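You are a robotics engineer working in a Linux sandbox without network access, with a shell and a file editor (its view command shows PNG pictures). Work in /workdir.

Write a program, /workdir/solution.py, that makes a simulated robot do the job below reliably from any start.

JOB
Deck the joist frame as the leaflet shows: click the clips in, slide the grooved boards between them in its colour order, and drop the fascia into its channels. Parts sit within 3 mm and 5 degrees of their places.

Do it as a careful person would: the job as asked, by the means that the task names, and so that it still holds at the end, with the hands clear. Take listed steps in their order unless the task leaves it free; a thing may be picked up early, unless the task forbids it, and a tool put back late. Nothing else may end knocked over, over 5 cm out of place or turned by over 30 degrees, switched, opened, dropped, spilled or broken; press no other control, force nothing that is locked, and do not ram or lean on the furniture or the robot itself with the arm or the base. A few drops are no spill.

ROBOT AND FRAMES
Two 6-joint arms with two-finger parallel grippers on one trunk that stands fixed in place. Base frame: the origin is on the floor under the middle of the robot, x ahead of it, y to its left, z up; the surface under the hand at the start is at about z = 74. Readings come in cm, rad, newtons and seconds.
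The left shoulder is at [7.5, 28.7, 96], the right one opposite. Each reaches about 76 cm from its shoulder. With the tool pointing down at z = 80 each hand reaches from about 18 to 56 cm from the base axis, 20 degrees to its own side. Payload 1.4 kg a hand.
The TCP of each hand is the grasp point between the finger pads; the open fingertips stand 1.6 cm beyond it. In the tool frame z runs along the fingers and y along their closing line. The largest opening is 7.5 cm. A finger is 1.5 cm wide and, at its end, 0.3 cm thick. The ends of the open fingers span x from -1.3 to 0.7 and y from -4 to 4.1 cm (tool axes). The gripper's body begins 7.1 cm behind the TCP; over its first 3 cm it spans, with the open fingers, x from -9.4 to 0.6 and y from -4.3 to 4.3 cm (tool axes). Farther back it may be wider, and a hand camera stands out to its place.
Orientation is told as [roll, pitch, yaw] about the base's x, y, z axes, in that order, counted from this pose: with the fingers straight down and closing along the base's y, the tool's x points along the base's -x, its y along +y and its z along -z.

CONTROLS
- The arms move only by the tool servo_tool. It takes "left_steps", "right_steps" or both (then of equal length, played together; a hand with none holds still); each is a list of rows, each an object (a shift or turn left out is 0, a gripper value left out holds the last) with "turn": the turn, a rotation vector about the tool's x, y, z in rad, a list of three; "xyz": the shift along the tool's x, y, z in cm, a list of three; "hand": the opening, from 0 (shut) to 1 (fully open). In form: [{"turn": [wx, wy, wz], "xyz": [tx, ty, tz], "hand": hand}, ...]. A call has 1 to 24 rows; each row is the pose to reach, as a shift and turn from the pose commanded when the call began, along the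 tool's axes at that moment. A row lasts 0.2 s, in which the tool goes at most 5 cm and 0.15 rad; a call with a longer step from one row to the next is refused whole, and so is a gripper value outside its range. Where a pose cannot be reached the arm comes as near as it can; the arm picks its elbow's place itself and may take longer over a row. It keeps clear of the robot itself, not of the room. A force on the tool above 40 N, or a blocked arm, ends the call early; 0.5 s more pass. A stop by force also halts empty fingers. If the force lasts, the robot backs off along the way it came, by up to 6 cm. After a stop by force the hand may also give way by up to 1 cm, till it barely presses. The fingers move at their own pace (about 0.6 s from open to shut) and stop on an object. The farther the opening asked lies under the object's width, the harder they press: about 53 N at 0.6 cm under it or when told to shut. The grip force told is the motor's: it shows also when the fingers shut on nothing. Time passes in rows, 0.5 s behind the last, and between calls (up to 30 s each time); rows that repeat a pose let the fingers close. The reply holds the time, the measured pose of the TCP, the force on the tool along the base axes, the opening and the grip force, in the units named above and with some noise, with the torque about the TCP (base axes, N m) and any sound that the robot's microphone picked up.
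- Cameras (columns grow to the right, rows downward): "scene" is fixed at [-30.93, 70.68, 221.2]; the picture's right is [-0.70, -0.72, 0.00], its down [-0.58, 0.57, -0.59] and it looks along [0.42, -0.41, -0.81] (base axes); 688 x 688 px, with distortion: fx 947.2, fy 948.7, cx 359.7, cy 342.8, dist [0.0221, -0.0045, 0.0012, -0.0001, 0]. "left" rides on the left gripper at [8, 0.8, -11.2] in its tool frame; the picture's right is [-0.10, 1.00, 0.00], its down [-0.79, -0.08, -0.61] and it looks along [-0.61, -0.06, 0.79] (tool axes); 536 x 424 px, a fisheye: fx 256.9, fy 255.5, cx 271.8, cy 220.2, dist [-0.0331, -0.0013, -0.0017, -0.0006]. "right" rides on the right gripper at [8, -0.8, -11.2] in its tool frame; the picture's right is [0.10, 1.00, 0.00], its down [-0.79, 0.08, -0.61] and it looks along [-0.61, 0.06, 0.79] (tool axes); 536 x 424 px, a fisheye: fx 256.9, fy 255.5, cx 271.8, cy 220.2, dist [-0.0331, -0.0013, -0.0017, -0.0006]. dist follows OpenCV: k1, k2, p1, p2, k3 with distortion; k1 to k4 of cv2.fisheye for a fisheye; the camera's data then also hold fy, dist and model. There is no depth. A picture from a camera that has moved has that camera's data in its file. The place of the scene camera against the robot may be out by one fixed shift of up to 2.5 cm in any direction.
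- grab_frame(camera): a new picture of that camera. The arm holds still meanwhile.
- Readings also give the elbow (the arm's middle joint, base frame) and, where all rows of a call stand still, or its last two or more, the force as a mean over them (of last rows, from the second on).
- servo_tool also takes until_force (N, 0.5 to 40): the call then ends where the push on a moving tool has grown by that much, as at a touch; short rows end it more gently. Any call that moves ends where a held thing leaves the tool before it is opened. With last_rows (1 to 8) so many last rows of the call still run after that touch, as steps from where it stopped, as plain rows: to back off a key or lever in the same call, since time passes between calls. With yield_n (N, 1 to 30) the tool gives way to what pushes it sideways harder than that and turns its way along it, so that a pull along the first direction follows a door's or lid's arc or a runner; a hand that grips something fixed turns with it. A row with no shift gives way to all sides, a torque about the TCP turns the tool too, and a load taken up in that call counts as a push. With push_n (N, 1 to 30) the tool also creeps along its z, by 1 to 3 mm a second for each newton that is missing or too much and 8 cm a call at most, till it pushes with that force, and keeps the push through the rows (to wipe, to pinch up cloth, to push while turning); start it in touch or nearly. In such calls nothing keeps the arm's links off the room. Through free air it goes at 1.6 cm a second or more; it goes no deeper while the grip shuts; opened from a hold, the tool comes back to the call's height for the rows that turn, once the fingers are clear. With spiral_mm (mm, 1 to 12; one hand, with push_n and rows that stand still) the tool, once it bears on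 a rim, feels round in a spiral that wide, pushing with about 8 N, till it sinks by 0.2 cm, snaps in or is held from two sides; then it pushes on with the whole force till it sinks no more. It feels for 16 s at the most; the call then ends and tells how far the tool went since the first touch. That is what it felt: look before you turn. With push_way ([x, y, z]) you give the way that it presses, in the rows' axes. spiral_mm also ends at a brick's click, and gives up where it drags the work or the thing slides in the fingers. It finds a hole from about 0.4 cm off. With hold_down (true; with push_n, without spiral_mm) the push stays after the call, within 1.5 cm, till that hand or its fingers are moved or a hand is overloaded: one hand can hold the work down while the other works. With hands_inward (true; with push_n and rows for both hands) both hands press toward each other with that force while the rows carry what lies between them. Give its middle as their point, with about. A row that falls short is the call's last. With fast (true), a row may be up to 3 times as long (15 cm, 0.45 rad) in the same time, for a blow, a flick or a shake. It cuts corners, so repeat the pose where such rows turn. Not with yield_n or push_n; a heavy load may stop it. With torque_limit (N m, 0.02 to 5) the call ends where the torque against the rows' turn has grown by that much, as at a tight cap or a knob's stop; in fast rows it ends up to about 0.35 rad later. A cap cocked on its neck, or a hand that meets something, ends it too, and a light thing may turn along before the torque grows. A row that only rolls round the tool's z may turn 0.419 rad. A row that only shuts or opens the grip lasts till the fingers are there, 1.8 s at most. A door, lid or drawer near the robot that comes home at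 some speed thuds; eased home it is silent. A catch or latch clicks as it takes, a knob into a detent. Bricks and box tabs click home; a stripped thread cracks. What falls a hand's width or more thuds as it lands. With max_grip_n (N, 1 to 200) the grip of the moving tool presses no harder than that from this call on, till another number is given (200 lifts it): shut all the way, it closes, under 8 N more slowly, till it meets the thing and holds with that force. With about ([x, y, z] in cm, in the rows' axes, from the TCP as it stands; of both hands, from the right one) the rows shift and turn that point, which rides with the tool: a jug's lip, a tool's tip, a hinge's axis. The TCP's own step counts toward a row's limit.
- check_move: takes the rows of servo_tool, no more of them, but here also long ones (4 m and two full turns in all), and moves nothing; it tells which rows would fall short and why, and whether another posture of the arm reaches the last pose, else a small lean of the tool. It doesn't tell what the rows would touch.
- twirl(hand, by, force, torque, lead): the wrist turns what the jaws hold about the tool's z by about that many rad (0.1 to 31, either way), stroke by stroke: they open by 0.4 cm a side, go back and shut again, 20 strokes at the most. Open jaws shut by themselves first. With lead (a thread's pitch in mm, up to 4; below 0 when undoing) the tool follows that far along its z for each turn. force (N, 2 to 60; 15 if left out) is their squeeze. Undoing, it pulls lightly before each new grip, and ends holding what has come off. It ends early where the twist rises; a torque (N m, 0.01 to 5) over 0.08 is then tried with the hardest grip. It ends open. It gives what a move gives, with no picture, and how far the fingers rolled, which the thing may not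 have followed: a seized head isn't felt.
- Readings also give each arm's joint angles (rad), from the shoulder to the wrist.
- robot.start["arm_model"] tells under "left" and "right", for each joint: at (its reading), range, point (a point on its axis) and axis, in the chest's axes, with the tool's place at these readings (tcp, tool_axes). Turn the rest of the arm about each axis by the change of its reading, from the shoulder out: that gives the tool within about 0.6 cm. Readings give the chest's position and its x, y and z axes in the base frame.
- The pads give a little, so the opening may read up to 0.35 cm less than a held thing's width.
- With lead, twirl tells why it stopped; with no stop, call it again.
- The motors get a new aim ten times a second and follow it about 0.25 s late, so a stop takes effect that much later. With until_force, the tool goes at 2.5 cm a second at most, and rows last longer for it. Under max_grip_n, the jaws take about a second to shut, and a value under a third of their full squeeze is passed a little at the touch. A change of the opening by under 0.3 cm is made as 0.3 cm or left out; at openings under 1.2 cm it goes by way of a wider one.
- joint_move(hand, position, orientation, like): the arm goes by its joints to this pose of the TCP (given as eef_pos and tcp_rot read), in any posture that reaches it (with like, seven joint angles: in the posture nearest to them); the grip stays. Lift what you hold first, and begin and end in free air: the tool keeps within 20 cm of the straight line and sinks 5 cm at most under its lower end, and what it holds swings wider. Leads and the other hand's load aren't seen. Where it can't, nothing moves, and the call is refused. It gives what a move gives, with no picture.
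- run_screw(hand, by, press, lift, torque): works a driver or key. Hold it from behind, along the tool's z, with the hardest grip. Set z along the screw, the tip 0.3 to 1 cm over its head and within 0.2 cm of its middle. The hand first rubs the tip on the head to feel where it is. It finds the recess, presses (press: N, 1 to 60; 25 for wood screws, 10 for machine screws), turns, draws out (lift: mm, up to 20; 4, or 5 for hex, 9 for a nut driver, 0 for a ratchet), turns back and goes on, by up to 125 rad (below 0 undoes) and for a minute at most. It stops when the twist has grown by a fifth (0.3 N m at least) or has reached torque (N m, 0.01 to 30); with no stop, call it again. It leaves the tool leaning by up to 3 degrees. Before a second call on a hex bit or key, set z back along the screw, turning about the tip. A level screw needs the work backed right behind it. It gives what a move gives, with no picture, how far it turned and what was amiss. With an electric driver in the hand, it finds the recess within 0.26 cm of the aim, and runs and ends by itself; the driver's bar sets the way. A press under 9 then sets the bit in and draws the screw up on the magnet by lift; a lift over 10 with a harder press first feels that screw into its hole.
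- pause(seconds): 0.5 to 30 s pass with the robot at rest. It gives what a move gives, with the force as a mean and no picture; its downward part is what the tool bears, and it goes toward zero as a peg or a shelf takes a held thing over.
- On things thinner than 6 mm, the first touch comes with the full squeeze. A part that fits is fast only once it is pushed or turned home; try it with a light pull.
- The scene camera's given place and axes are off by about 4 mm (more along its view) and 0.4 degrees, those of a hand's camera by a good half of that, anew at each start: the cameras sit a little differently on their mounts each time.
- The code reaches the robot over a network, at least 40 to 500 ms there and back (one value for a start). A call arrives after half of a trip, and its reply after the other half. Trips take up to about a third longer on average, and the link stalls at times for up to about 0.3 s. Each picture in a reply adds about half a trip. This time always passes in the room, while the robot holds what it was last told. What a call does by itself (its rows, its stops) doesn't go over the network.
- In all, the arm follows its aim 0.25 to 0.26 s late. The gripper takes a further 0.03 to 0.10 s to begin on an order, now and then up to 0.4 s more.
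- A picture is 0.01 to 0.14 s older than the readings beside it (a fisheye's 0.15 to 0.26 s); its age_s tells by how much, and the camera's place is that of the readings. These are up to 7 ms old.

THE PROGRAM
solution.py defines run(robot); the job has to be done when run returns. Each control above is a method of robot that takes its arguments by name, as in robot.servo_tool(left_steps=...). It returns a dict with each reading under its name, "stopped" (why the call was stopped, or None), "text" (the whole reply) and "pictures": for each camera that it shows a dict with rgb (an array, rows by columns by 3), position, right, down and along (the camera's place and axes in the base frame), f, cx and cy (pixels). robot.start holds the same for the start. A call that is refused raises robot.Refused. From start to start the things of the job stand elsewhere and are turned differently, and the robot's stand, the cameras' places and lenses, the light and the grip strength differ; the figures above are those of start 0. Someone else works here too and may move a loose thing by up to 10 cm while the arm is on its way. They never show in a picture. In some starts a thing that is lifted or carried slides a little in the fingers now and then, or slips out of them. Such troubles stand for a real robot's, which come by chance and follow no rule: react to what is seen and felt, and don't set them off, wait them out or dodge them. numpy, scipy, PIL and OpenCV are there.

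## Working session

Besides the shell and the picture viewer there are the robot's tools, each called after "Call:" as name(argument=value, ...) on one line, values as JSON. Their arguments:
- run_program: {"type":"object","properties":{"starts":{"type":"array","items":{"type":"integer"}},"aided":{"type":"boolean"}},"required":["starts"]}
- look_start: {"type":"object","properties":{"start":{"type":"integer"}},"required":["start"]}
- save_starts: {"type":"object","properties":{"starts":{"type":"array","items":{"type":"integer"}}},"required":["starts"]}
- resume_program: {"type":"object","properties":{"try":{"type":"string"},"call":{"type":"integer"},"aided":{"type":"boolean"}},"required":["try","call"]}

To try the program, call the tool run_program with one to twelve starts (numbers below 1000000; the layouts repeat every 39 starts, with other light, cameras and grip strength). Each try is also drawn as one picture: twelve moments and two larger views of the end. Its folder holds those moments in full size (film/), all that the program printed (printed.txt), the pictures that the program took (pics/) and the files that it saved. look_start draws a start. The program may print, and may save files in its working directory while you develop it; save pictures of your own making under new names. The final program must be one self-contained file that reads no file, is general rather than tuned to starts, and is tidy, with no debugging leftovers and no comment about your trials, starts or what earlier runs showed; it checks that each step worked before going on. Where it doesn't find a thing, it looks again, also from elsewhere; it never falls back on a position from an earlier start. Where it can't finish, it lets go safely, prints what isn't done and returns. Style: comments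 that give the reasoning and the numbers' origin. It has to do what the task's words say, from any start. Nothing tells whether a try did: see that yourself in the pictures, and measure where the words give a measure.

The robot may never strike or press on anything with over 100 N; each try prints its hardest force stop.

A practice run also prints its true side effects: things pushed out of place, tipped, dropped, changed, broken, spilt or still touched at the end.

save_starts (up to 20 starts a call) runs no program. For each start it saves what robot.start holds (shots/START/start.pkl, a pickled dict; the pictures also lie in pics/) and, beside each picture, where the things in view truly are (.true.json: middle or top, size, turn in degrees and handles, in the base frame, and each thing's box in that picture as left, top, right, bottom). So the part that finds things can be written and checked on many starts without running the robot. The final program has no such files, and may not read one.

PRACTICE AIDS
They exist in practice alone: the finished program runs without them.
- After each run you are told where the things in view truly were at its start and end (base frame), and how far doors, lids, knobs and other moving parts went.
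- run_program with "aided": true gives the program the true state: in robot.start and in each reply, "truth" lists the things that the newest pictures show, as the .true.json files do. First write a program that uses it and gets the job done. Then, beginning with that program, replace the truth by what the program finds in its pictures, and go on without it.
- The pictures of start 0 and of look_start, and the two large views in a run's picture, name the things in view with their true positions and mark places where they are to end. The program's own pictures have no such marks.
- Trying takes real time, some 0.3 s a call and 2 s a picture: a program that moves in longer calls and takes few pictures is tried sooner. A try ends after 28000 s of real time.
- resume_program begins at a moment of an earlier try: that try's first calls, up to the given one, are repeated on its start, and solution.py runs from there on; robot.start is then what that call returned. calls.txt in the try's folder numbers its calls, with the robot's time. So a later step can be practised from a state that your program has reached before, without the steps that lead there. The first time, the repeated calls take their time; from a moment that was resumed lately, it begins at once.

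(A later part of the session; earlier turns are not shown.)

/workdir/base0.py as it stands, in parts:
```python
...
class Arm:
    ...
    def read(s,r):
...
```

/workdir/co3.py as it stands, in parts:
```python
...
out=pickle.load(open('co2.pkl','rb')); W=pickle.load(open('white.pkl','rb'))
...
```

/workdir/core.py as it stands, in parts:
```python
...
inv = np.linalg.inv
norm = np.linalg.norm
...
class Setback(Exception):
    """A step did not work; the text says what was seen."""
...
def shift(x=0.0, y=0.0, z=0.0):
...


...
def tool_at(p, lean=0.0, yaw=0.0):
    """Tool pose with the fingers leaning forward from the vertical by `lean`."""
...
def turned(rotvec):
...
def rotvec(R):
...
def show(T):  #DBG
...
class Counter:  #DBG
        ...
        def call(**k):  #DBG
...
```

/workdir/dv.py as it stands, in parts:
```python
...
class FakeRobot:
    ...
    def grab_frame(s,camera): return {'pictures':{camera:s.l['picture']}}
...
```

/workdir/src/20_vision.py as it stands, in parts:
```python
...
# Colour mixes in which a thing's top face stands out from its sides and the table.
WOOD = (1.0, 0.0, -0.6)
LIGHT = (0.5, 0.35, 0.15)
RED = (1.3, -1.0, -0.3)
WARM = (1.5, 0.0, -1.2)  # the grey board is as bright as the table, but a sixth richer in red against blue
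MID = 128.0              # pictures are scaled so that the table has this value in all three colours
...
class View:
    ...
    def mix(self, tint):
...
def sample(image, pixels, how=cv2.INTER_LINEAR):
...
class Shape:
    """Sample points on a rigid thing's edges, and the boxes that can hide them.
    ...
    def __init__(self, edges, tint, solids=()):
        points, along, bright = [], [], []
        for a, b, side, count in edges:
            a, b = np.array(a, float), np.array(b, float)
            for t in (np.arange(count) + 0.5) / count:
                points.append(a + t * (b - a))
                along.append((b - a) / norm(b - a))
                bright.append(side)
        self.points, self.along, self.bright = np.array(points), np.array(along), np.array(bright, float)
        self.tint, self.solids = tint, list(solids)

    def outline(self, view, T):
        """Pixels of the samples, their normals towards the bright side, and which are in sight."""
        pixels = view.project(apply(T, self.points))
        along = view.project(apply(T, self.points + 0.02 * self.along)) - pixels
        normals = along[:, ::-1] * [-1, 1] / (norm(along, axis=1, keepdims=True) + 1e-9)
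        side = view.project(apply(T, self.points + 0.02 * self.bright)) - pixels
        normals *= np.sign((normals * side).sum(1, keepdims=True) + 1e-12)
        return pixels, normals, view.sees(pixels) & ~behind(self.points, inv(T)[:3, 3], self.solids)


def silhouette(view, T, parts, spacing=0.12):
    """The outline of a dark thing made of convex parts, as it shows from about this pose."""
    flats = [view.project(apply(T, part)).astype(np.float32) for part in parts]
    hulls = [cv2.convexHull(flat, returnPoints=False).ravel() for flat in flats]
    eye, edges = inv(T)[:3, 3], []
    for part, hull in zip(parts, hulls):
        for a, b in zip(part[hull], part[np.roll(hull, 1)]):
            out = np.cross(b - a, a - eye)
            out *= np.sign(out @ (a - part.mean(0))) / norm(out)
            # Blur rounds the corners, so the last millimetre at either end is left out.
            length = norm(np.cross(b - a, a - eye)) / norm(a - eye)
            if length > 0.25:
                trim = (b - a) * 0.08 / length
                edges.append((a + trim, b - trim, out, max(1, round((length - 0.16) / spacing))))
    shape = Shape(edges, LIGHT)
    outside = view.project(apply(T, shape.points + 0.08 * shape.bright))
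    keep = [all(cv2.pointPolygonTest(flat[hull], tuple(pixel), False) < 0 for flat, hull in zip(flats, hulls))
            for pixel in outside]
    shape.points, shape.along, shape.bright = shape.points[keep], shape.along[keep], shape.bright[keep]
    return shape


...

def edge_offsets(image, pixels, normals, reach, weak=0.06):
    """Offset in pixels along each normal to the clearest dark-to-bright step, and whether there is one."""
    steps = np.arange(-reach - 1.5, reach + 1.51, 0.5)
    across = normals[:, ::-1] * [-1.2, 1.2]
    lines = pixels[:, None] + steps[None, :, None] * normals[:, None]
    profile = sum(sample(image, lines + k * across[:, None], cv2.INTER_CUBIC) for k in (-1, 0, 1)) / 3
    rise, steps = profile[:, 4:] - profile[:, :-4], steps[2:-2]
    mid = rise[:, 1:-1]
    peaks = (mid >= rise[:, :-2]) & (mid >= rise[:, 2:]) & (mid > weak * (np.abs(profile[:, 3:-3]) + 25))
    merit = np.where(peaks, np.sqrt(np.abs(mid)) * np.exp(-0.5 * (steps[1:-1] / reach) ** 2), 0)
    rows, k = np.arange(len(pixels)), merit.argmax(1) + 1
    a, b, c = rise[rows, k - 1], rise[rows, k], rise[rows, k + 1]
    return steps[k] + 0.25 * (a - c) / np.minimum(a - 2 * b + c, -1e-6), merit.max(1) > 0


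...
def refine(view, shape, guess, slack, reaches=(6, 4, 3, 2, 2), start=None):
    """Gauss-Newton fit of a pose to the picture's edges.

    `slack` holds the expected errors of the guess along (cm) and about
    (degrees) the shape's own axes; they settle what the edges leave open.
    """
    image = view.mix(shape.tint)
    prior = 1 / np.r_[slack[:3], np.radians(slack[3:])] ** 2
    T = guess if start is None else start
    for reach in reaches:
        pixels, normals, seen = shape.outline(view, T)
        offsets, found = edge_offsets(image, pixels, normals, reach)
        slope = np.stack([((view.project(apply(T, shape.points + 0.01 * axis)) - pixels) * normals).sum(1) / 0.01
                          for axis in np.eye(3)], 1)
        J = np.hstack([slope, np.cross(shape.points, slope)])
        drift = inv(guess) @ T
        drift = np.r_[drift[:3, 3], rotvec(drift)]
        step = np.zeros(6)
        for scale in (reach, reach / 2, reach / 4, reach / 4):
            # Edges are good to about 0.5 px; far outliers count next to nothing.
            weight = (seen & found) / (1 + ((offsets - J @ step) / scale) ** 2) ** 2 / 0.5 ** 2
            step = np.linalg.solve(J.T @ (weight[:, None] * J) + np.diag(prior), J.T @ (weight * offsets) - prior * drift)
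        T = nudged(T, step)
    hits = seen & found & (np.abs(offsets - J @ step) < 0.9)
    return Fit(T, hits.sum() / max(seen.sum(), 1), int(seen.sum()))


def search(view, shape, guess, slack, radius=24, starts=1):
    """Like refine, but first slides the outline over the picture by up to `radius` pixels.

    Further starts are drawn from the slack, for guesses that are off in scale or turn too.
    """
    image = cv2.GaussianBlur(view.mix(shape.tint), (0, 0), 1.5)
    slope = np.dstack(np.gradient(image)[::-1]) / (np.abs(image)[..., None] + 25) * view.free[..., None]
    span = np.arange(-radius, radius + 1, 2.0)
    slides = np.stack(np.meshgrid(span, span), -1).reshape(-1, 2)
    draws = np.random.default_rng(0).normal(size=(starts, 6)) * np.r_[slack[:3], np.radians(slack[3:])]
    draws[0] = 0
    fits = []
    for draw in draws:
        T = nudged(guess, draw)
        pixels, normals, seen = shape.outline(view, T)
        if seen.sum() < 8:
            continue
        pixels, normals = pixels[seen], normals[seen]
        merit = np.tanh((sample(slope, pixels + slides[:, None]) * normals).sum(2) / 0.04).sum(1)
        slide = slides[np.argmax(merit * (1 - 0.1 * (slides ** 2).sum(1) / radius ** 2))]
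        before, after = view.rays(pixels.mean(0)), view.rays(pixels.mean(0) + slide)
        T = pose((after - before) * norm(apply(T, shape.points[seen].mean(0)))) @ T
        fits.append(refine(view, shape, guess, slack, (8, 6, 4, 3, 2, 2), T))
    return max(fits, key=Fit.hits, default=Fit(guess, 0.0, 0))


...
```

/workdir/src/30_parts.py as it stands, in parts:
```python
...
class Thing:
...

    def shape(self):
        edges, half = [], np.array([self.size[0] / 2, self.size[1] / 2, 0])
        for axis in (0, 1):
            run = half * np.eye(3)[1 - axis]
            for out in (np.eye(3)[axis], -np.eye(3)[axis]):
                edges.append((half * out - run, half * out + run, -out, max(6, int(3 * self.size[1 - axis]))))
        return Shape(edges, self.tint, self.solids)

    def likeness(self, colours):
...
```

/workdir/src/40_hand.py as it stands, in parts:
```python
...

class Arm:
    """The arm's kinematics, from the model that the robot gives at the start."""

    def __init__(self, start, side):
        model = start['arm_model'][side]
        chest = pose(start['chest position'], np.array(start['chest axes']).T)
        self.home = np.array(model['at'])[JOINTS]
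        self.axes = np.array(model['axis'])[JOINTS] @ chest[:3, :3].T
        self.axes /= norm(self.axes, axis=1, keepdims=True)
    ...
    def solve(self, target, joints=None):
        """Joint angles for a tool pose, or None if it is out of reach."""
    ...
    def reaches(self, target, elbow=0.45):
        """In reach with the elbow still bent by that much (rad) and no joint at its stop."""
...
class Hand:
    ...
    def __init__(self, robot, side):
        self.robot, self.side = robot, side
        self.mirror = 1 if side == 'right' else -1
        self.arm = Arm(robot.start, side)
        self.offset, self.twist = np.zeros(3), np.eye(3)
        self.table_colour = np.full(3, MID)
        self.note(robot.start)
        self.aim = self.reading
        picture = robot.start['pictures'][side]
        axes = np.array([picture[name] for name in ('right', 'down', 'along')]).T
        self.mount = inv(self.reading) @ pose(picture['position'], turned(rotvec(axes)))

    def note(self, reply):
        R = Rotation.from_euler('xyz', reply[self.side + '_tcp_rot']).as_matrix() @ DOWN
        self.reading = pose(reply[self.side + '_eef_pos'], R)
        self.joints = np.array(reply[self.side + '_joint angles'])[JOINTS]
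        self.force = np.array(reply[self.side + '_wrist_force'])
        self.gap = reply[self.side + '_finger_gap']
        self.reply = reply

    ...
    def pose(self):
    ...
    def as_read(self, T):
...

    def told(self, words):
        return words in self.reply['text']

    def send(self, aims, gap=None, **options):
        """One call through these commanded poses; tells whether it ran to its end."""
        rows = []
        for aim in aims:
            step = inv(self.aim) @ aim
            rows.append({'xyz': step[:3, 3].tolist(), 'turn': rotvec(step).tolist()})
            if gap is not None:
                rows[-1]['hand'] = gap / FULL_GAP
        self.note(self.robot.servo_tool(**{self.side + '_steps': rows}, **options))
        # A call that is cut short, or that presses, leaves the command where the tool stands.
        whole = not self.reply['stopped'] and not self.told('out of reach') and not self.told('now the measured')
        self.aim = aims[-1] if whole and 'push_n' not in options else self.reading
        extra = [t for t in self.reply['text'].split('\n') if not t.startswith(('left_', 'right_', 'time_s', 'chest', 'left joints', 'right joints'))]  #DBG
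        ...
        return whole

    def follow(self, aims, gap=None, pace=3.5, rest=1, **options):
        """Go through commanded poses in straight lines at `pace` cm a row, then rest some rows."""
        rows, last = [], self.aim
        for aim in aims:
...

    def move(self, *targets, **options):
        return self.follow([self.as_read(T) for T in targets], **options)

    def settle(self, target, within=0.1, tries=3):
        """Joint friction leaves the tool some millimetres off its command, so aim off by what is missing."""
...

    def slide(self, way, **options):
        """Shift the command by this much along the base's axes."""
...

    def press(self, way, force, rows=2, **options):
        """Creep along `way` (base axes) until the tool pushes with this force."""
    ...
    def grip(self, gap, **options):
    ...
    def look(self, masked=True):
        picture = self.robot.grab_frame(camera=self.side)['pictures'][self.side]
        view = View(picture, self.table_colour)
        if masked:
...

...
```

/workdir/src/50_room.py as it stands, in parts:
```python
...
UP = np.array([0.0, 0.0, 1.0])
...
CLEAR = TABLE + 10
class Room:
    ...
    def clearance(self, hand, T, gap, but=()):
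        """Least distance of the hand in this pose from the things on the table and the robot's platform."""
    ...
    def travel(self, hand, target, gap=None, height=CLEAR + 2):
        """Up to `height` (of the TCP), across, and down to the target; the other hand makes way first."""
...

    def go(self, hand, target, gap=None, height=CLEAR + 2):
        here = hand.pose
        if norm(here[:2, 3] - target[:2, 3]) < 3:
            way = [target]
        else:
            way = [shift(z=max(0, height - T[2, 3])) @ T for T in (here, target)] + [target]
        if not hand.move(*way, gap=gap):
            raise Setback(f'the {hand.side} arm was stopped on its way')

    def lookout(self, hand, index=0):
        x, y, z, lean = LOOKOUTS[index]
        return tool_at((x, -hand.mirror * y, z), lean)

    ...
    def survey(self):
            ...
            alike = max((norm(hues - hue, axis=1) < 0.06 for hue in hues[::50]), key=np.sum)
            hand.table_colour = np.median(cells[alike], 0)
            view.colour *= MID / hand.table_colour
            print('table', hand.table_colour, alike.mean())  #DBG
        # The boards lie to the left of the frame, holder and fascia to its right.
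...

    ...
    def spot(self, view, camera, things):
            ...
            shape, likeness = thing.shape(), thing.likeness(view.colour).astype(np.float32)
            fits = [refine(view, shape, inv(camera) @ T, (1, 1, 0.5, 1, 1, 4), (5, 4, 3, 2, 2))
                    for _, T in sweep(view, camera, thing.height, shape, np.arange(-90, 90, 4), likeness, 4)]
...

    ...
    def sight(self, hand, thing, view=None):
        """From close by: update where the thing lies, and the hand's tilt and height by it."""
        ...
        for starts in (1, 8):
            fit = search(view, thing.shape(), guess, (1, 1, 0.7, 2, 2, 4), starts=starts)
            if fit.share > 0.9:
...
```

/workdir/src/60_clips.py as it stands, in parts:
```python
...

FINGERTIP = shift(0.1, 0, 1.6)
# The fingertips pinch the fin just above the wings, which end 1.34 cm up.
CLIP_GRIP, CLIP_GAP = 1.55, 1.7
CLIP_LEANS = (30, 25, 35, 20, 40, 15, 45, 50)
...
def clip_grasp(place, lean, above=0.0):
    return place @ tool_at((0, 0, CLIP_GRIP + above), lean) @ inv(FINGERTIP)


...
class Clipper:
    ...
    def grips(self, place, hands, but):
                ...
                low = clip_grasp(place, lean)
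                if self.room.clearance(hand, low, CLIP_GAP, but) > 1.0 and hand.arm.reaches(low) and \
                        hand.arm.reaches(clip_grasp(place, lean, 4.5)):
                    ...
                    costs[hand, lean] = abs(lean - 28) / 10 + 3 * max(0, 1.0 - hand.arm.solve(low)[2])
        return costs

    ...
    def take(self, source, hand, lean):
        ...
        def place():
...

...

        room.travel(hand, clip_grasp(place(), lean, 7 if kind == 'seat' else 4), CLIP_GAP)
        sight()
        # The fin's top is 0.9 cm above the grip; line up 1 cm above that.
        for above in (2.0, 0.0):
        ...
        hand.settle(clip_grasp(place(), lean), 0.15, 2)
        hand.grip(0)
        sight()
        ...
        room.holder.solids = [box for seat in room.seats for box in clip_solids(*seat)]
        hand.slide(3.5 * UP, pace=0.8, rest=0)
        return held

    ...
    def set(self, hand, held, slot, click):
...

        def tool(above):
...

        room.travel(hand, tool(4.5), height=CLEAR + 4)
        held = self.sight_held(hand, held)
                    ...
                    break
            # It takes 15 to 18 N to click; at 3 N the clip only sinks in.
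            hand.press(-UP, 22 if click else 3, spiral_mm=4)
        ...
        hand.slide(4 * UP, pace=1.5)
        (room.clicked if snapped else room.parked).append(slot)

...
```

View /workdir/v/a.png

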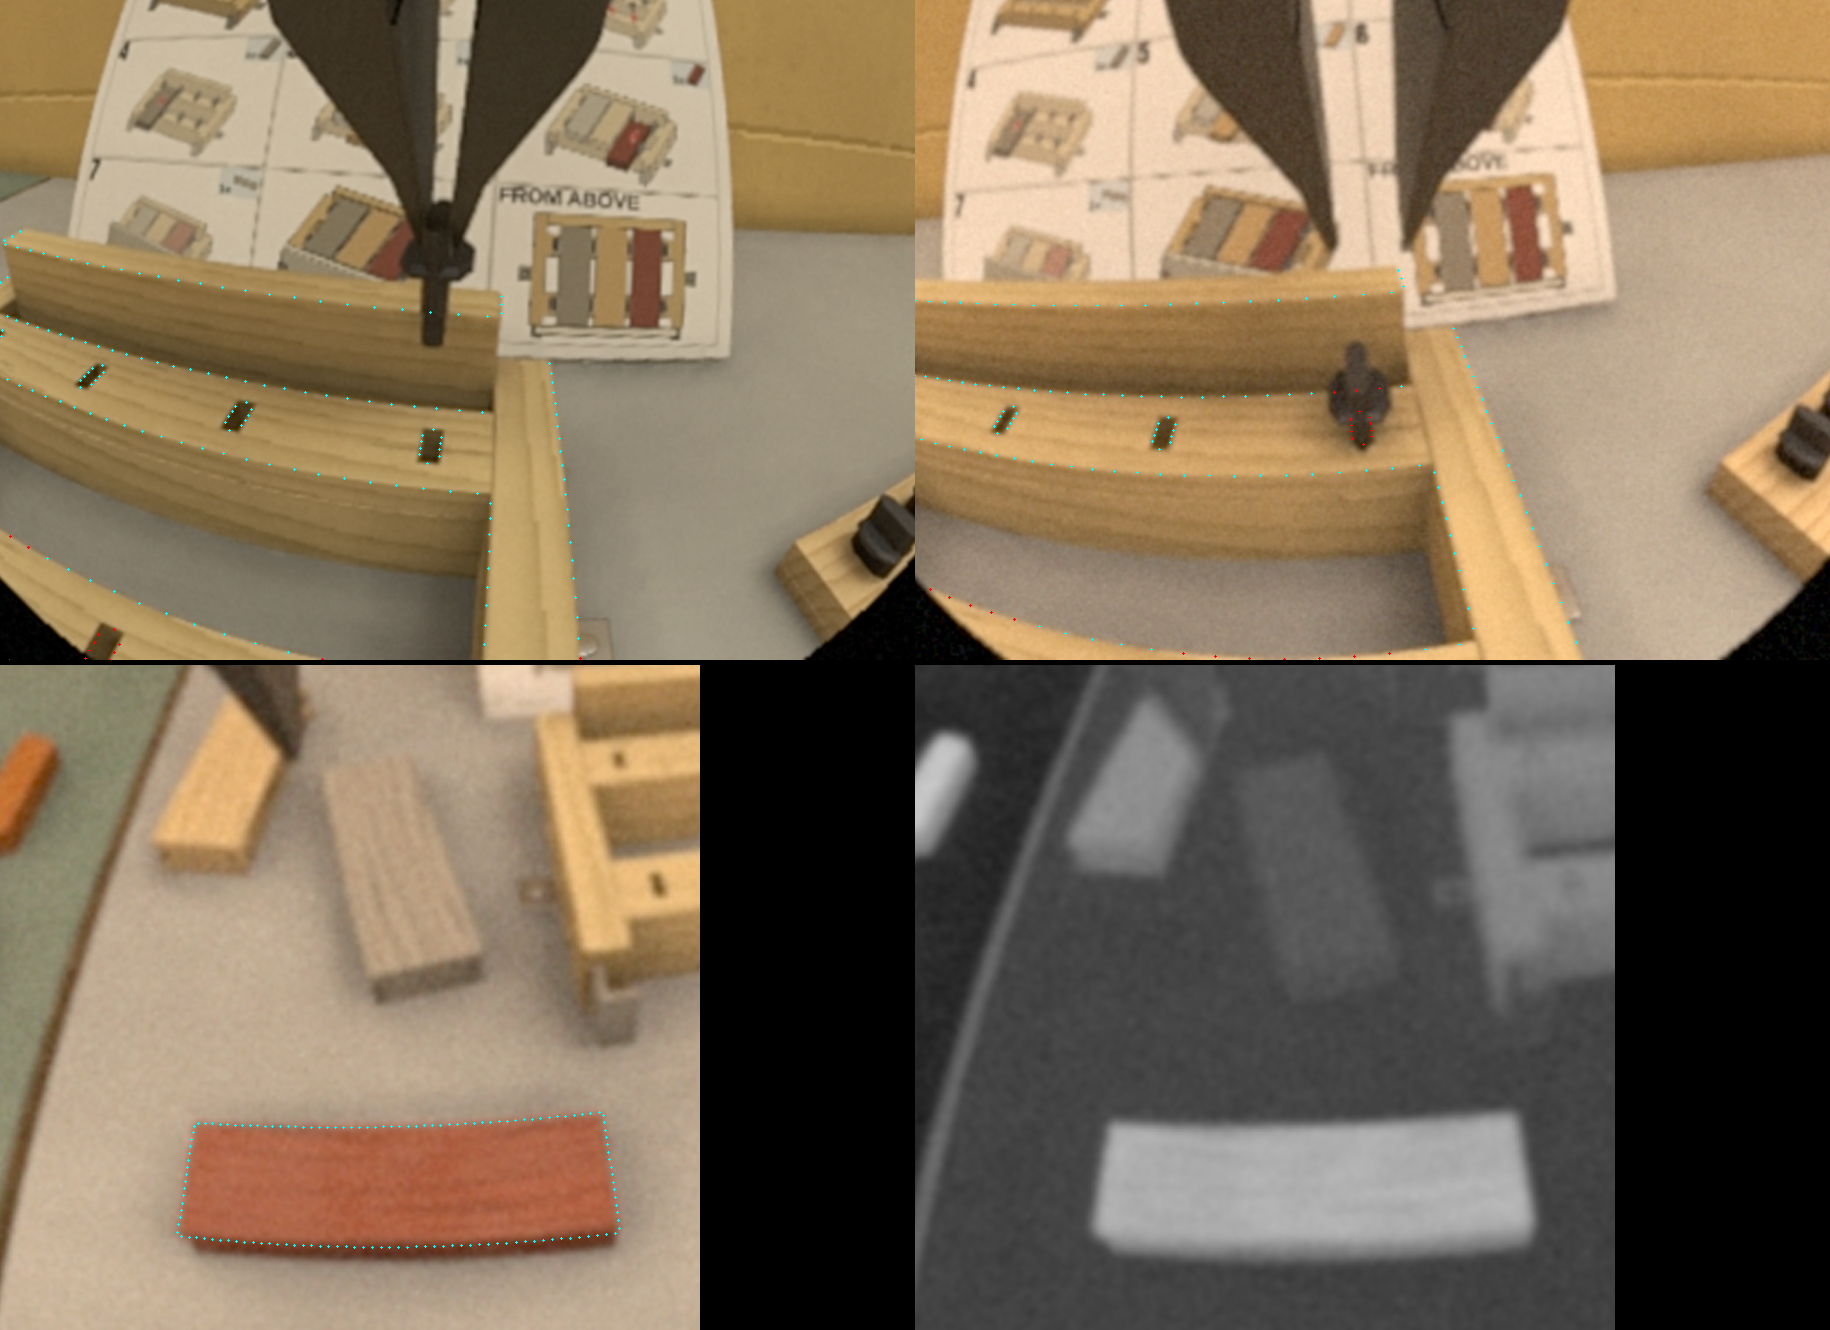

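```bash
cd /workdir; python - <<'E'
s=open('src/20_vision.py').read()
s=s.replace("WOOD = (1.0, 0.0, -0.6)","WOOD = (1.0, 0.0, -0.45)").replace("RED = (1.3, -1.0, -0.3)","RED = (1.2, -1.0, -0.2)")
s=s.replace('''        self.tint, self.solids = tint, list(solids)
''','''        self.tint, self.solids = tint, list(solids)
        self.tints = np.tile(tint, (len(points), 1))  # per sample, for edges that show in another mix
''')
s=s.replace('''    shape.points, shape.along, shape.bright = shape.points[keep], shape.along[keep], shape.bright[keep]
    return shape''','''    return shape.only(keep)''')
s=s.replace('''    def outline(self, view, T):''','''    def only(self, keep):
        self.points, self.along, self.bright, self.tints = (a[keep] for a in (self.points, self.along, self.bright, self.tints))
        return self

    def outline(self, view, T):''')
s=s.replace("def edge_offsets(image, pixels, normals, reach, weak=0.06):","def edge_offsets(image, tints, pixels, normals, reach, weak=0.06):")
s=s.replace('''    profile = sum(sample(image, lines + k * across[:, None], cv2.INTER_CUBIC) for k in (-1, 0, 1)) / 3
''','''    colours = sum(sample(image, lines + k * across[:, None], cv2.INTER_CUBIC) for k in (-1, 0, 1)) / 3
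    profile = (colours * tints[:, None]).sum(2)
''')
s=s.replace('''    image = view.mix(shape.tint)
    prior =''','''    prior =''').replace("edge_offsets(image, pixels, normals, reach)\n","edge_offsets(view.colour, shape.tints, pixels, normals, reach)\n")
s=s.replace('''    image = cv2.GaussianBlur(view.mix(shape.tint), (0, 0), 1.5)
    slope = np.dstack(np.gradient(image)[::-1]) / (np.abs(image)[..., None] + 25) * view.free[..., None]
''','''    tints, kinds = np.unique(shape.tints, axis=0, return_inverse=True)
    images = [cv2.GaussianBlur(view.mix(tint), (0, 0), 1.5) for tint in tints]
    slopes = [np.dstack(np.gradient(image)[::-1]) / (np.abs(image)[..., None] + 25) * view.free[..., None] for image in images]
''')
s=s.replace('''        pixels, normals = pixels[seen], normals[seen]
        merit = np.tanh((sample(slope, pixels + slides[:, None]) * normals).sum(2) / 0.04).sum(1)
''','''        merit = 0
        for kind, slope in enumerate(slopes):
            own = seen & (kinds.ravel() == kind)
            merit += np.tanh((sample(slope, pixels[own] + slides[:, None]) * normals[own]).sum(2) / 0.04).sum(1)
        pixels = pixels[seen]
''')
open('src/20_vision.py','w').write(s)

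s=open('src/30_parts.py').read()
s=s.replace('''    def shape(self):
''','''    def shape(self, seen=None):
        """The top's edges. Given its pose before the camera, those over a side in sight go by brightness."""
''').replace('''        return Shape(edges, self.tint, self.solids)
''','''        shape = Shape(edges, self.tint, self.solids)
        if seen is not None:
            ways = inv(seen)[:3, 3] - shape.points
            # The side's height as an angle; 0.008 rad are two pixels.
            shape.tints[self.size[2] * (ways * -shape.bright).sum(1) / (ways ** 2).sum(1) > 0.008] = LIGHT
        return shape
''')
open('src/30_parts.py','w').write(s)

s=open('src/40_hand.py').read()
s=s.replace("self.table_colour = np.full(3, MID)","self.table_colour = np.array([140.0, 128.0, 110.0])  # a first guess: the room's light is warm")
a=s.index("        picture = robot.start['pictures'][side]"); b=s.index("    def note(")
s=s[:a]+'''        self.mount = self.given_mount = inv(self.reading) @ camera_pose(robot.start['pictures'][side])

'''+s[b:]
s=s.replace('''class Arm:''','''def camera_pose(picture):
    axes = np.array([picture[name] for name in ('right', 'down', 'along')]).T
    return pose(picture['position'], turned(rotvec(axes)))


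class Arm:''')
s=s.replace("# A call that is cut short, or that presses, leaves the command where the tool stands.","# A call that is cut short leaves the command where the tool stands; one that presses, somewhere near.")
a=s.index("    def follow("); b=s.index("    def move(")
s=s[:a]+'''    def follow(self, aims, gap=None, pace=4.5, rest=1, **options):
        """Go through commanded poses in straight lines at up to `pace` cm a row, then rest some rows.

        The arms are springy and would swing on after a sudden stop, so each leg is eased in and out.
        """
        rows, last = [], self.aim
        for aim in aims:
            way, turn = aim[:3, 3] - last[:3, 3], rotvec(aim[:3, :3] @ last[:3, :3].T)
            count = int(np.ceil(np.pi / 2 * max(norm(way) / pace, norm(turn) / 0.14, 1e-6)))
            rows += [pose(last[:3, 3] + way * part, turned(turn * part) @ last[:3, :3])
                     for part in (1 - np.cos(np.pi * np.arange(1, count + 1) / count)) / 2]
            last = aim
        rows += [last] * rest
        calls = np.array_split(np.arange(len(rows)), (len(rows) + 23) // 24)
        return all(self.send(rows[call[0]:call[-1] + 1], gap, **options) for call in calls)

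'''+s[b:]
a=s.index("    def settle("); b=s.index("    def slide(")
s=s[:a]+'''    def settle(self, target, within=0.1, tries=3, above=0.15):
        """Joint friction leaves the tool some millimetres off its command, so aim off by what is missing.

        It is content `within` this distance sideways and up to `above` too high or low.
        """
        for attempt in range(tries + 1):
            way, turn = target[:3, 3] - self.pose[:3, 3], rotvec(target[:3, :3] @ self.pose[:3, :3].T)
            if norm(way[:2]) < within and abs(way[2]) < above and norm(turn) < 0.015:
                return True
            # Friction accounts for a centimetre; a tool that lags more is up against something.
            blocked = attempt and norm(self.aim[:3, 3] - self.reading[:3, 3]) > 1.8
            if attempt == tries or blocked or \\
                    not self.follow([pose(self.aim[:3, 3] + way, turned(turn) @ self.aim[:3, :3])], pace=1.5):
                return False

'''+s[b:]
s=s.replace('''        picture = self.robot.grab_frame(camera=self.side)['pictures'][self.side]
''','''        """A picture taken at rest: it is a quarter of a second old, so a swinging hand would be misplaced."""
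        for _ in range(3):
            picture = self.robot.grab_frame(camera=self.side)['pictures'][self.side]
            moved = norm((self.reading @ self.given_mount)[:3, 3] - picture['position'])
            if moved < 0.08:
                break
            print('   swinging', moved)  #DBG
            self.note(self.robot.pause(seconds=0.5))
''')
open('src/40_hand.py','w').write(s)

s=open('src/50_room.py').read()
a=s.index("    def go(self"); b=s.index("    def lookout")
s=s[:a]+'''    def go(self, hand, target, gap=None, height=CLEAR + 2):
        way = [target]
        if norm(hand.pose[:2, 3] - target[:2, 3]) > 3:
            way = [hand.drawn_in(shift(z=height - T[2, 3]) @ T) for T in (hand.pose, target) if T[2, 3] < height] + way
        if not hand.move(*way, gap=gap, rest=2):
            raise Setback(f'the {hand.side} arm was stopped on its way')
        # In free air the tool is within a centimetre of its true command, whatever a press has left over.
        if norm(hand.aim[:3, 3] - hand.reading[:3, 3]) > 1.0:
            hand.aim = hand.reading

'''+s[b:]
s=s.replace("refine(view, shape, inv(camera) @ T, (1, 1, 0.5, 1, 1, 4), (5, 4, 3, 2, 2))","refine(view, thing.shape(inv(camera) @ T), inv(camera) @ T, (1, 1, 0.3, 1, 1, 4), (8, 6, 4, 3, 2, 2))")
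s=s.replace("search(view, thing.shape(), guess","search(view, thing.shape(guess), guess")
s=s.replace("            view.colour *= MID / hand.table_colour\n","").replace("            hand.table_colour = np.median(cells[alike], 0)\n","            balance = np.median(cells[alike], 0) / MID\n            hand.table_colour = hand.table_colour * balance\n            view.colour /= balance\n")
open('src/50_room.py','w').write(s)
s=open('src/40_hand.py').read()
s=s.replace('''    def told(self''','''    def reaches(self, T, elbow=0.45):
        return self.arm.reaches(self.as_read(T), elbow)

    def drawn_in(self, T):
        """The pose, drawn towards the shoulder until the elbow is well bent."""
        inward = (self.arm.pivots[0] - T[:3, 3]) * (1, 1, 0)
        steps = (pose(inward / norm(inward) * step) @ T for step in range(8))
        return next((step for step in steps if self.reaches(step, 0.7)), T)

    def told(self''')
open('src/40_hand.py','w').write(s)

s=open('src/60_clips.py').read()
s=s.replace('''FINGERTIP = shift(0.1, 0, 1.6)
# The fingertips pinch the fin just above the wings, which end 1.34 cm up.
CLIP_GRIP, CLIP_GAP = 1.55, 1.7''','''FINGERTIP = shift(0.6, 0, 1.6)  # its corner on the camera's side, the lowest point of a leaning finger
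# The fingertips pinch the fin just above the wings, which end 1.34 cm up, and a little before its middle.
CLIP_GRIP, CLIP_GAP = (-0.35, 0, 1.5), 1.7''')
s=s.replace("tool_at((0, 0, CLIP_GRIP + above), lean)","shift(z=above) @ tool_at(CLIP_GRIP, lean)")
a=s.index("                if self.room.clearance(hand, low"); b=s.index("        return costs")
s=s[:a]+'''                if self.room.clearance(hand, low, CLIP_GAP, but) > 1.0 and hand.reaches(low) and \\
                        hand.reaches(clip_grasp(place, lean, 3.5)):
                    # Much lean flattens the camera's view, and a stretched arm is soft.
                    costs[hand, lean] = abs(lean - 28) / 10 + 6 * max(0, 1.0 - hand.arm.solve(hand.as_read(low))[2])
'''+s[b:]
s=s.replace("7 if kind == 'seat' else 4), CLIP_GAP)","5 if kind == 'seat' else 3.5), CLIP_GAP)").replace("room.travel(hand, clip_grasp(place(), lean, 5 if kind == 'seat' else 3.5), CLIP_GAP)","room.travel(hand, hand.drawn_in(clip_grasp(place(), lean, 5 if kind == 'seat' else 4)), CLIP_GAP)")
a=s.index("        # The fin's top is 0.9"); b=s.index("        hand.grip(0)")
s=s[:a]+'''        # Line up 0.8 cm over the fin's top, then come down astride it.
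        for _ in range(2):
            hand.settle(clip_grasp(place(), lean, 1.8), 0.15, above=0.3)
            sight()
            if norm((clip_grasp(place(), lean) - hand.pose)[:2, 3]) < 0.25:
                break
        hand.settle(clip_grasp(place(), lean), 0.25, 3, 0.2)
        print('  grasp off', show(inv(place()) @ hand.pose @ FINGERTIP))  #DBG
'''+s[b:]
s=s.replace("hand.slide(3.5 * UP, pace=0.8, rest=0)","hand.slide(3 * UP, pace=0.9, rest=0)")
s=s.replace("room.travel(hand, tool(4.5), height=CLEAR + 4)","room.travel(hand, hand.drawn_in(tool(4.5)), height=CLEAR + 4)")
a=s.index("            # It takes 15 to 18 N"); b=s.index("        (room.clicked if snapped")
s=s[:a]+'''            # Unclicked, the clip stands 0.2 cm high. On the rim, this command makes a push of about 6 N.
            hand.slide(-(off[2] + 0.3) * UP, pace=0.5)
            if (inv(place) @ hand.pose @ held)[2, 3] > 0.7:
                hand.press(-UP, 3, spiral_mm=4)
            print('  in slot', show(inv(place) @ hand.pose @ held))  #DBG
            if (inv(place) @ hand.pose @ held)[2, 3] < 0.7:
                break
            hand.slide(2 * UP)
        else:
            raise Setback('the clip does not find its slot')
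        snapped = False
        for force in (22, 30):  # it takes 15 to 18 N
            if click and not snapped:
                hand.send([shift(z=-0.5 * row) @ hand.aim for row in range(1, 25)], until_force=force)
                snapped = hand.told('snap')
        hand.grip(CLIP_GAP)
        hand.slide(3 * UP - hand.pose[:3, 2], pace=1.5)
'''+s[b:]
open('src/60_clips.py','w').write(s)
E
./build.sh; python co3.py | sed -n '1,12p'; ./build.sh x5.py
```

```text
 0 |fa v1.0 e 0.5  -2 |re v0.9 e 1.1  -2 |cl v0.6    --     |be v0.5    --     |gr v0.0    --    
 1 |fa v1.0 e 0.1  -1 |re v1.0 e 0.4   0 |cl v0.2 e57.6  87 |be v0.0    --     |gr v0.2    --    
 2 |fa v1.0 e 0.3   1 |re v1.0 e 0.3   1 |cl v0.5    --     |be v0.6 e 0.6   1 |gr v0.3    --    
 3 |fa v1.0 e 1.0  -2 |re v1.0 e 1.1  -1 |cl v0.9 e 0.8  -1 |be v0.9 e 0.5  -0 |gr v0.7 e 0.6  -1
 5 |fa v1.0 e 0.2  -0 |re v1.0 e 0.2   0 |cl v0.9 e 0.4  -0 |be v0.5    --     |gr v0.5    --    
 6 |fa v1.0 e 0.7   1 |re v1.0 e 0.2   0 |cl v0.3    --     |be v0.5    --     |gr v0.6 e 0.2   0
 7 |fa v1.0 e 0.3  -1 |re v1.0 e 0.3  -0 |cl v0.4    --     |be v0.8 e 0.7  -0 |gr v0.0    --    
 8 |fa v1.0 e 0.9  -0 |re v1.0 e 0.7   1 |cl v0.2    --     |be v0.7 e 0.4   0 |gr v0.0    --    
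 9 |fa v1.0 e 0.1  -0 |re v1.0 e 0.9   1 |cl v0.5    --     |be v1.0 e 1.1   1 |gr v0.7 e 1.2   0
13 |fa v1.0 e 0.0   1 |re v1.0 e 0.2   1 |cl v0.9 e 0.2   0 |be v0.1    --     |gr v0.2    --    
14 |fa v0.8    --     |re v1.0 e 0.5   1 |cl v0.7    --     |be v0.4    --     |gr v0.6    --    
15 |fa v1.0 e 0.1   0 |re v1.0 e 0.1   1 |cl v0.9 e 0.0   0 |be v0.8 e 0.6   1 |gr v0.3    --    
```

Call:
run_program(starts=[4], aided=true)

```text
start 4: the program ran to its end; ended at 344 s after 232 calls; force stops 0; side effects: none; picture: runs/011_start4/film.png
truly, at the start (base frame, cm): grey grooved board middle [55.1, 32.5, 75.2], turned -78.0 degrees; beige grooved board middle [64.8, 42.7, 75.2], turned -98.0 degrees; red grooved board middle [35.0, 32.4, 75.2], turned -1.0 degrees; white fascia board middle [27.4, -7.6, 77.7], turned -90.0 degrees; black deck clip middle [49.3, -16.4, 76.6], turned -79.0 degrees; black deck clip middle [50.1, -20.2, 76.6], turned -79.0 degrees; black deck clip middle [50.8, -23.9, 76.6], turned -79.0 degrees; black deck clip middle [51.6, -27.6, 76.6], turned -79.0 degrees; black deck clip middle [54.2, -15.5, 76.6], turned -79.0 degrees; black deck clip middle [55.0, -19.2, 76.6], turned -79.0 degrees; black deck clip middle [55.7, -22.9, 76.6], turned -79.0 degrees; black deck clip middle [56.5, -26.6, 76.6], turned -79.0 degrees; folded blue t-shirt middle [44.7, -55.2, 77.1], turned -89.0 degrees; folded blue t-shirt middle [45.0, -54.8, 75.0], turned -91.0 degrees
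truly, at the end (base frame, cm): grey grooved board middle [55.1, 32.5, 75.2], turned -78.0 degrees; beige grooved board middle [64.8, 42.7, 75.2], turned -98.0 degrees; red grooved board middle [35.0, 32.4, 75.2], turned -1.0 degrees; white fascia board middle [27.4, -7.6, 77.7], turned -90.0 degrees; black deck clip middle [58.2, 19.6, 79.6], turned -90.0 degrees; black deck clip middle [58.2, 13.2, 79.6], turned -90.0 degrees; black deck clip middle [58.2, 6.8, 79.6], turned -91.0 degrees; black deck clip middle [58.2, 0.4, 79.6], turned -90.0 degrees; black deck clip middle [48.2, 19.6, 79.6], turned -90.0 degrees; black deck clip middle [48.2, 13.2, 79.6], turned -91.0 degrees; black deck clip middle [48.2, 6.8, 79.6], turned -90.0 degrees; black deck clip middle [48.2, 0.4, 79.6], turned -89.0 degrees; clip holder middle [52.0, -21.7, 75.0], turned -79.0 degrees; folded blue t-shirt middle [44.7, -55.2, 77.1], turned -89.0 degrees; folded blue t-shirt middle [45.0, -54.8, 75.0], turned -91.0 degrees; orange border piece middle [47.2, 58.9, 75.1], turned -1.0 degrees
 66 pics 375s
```

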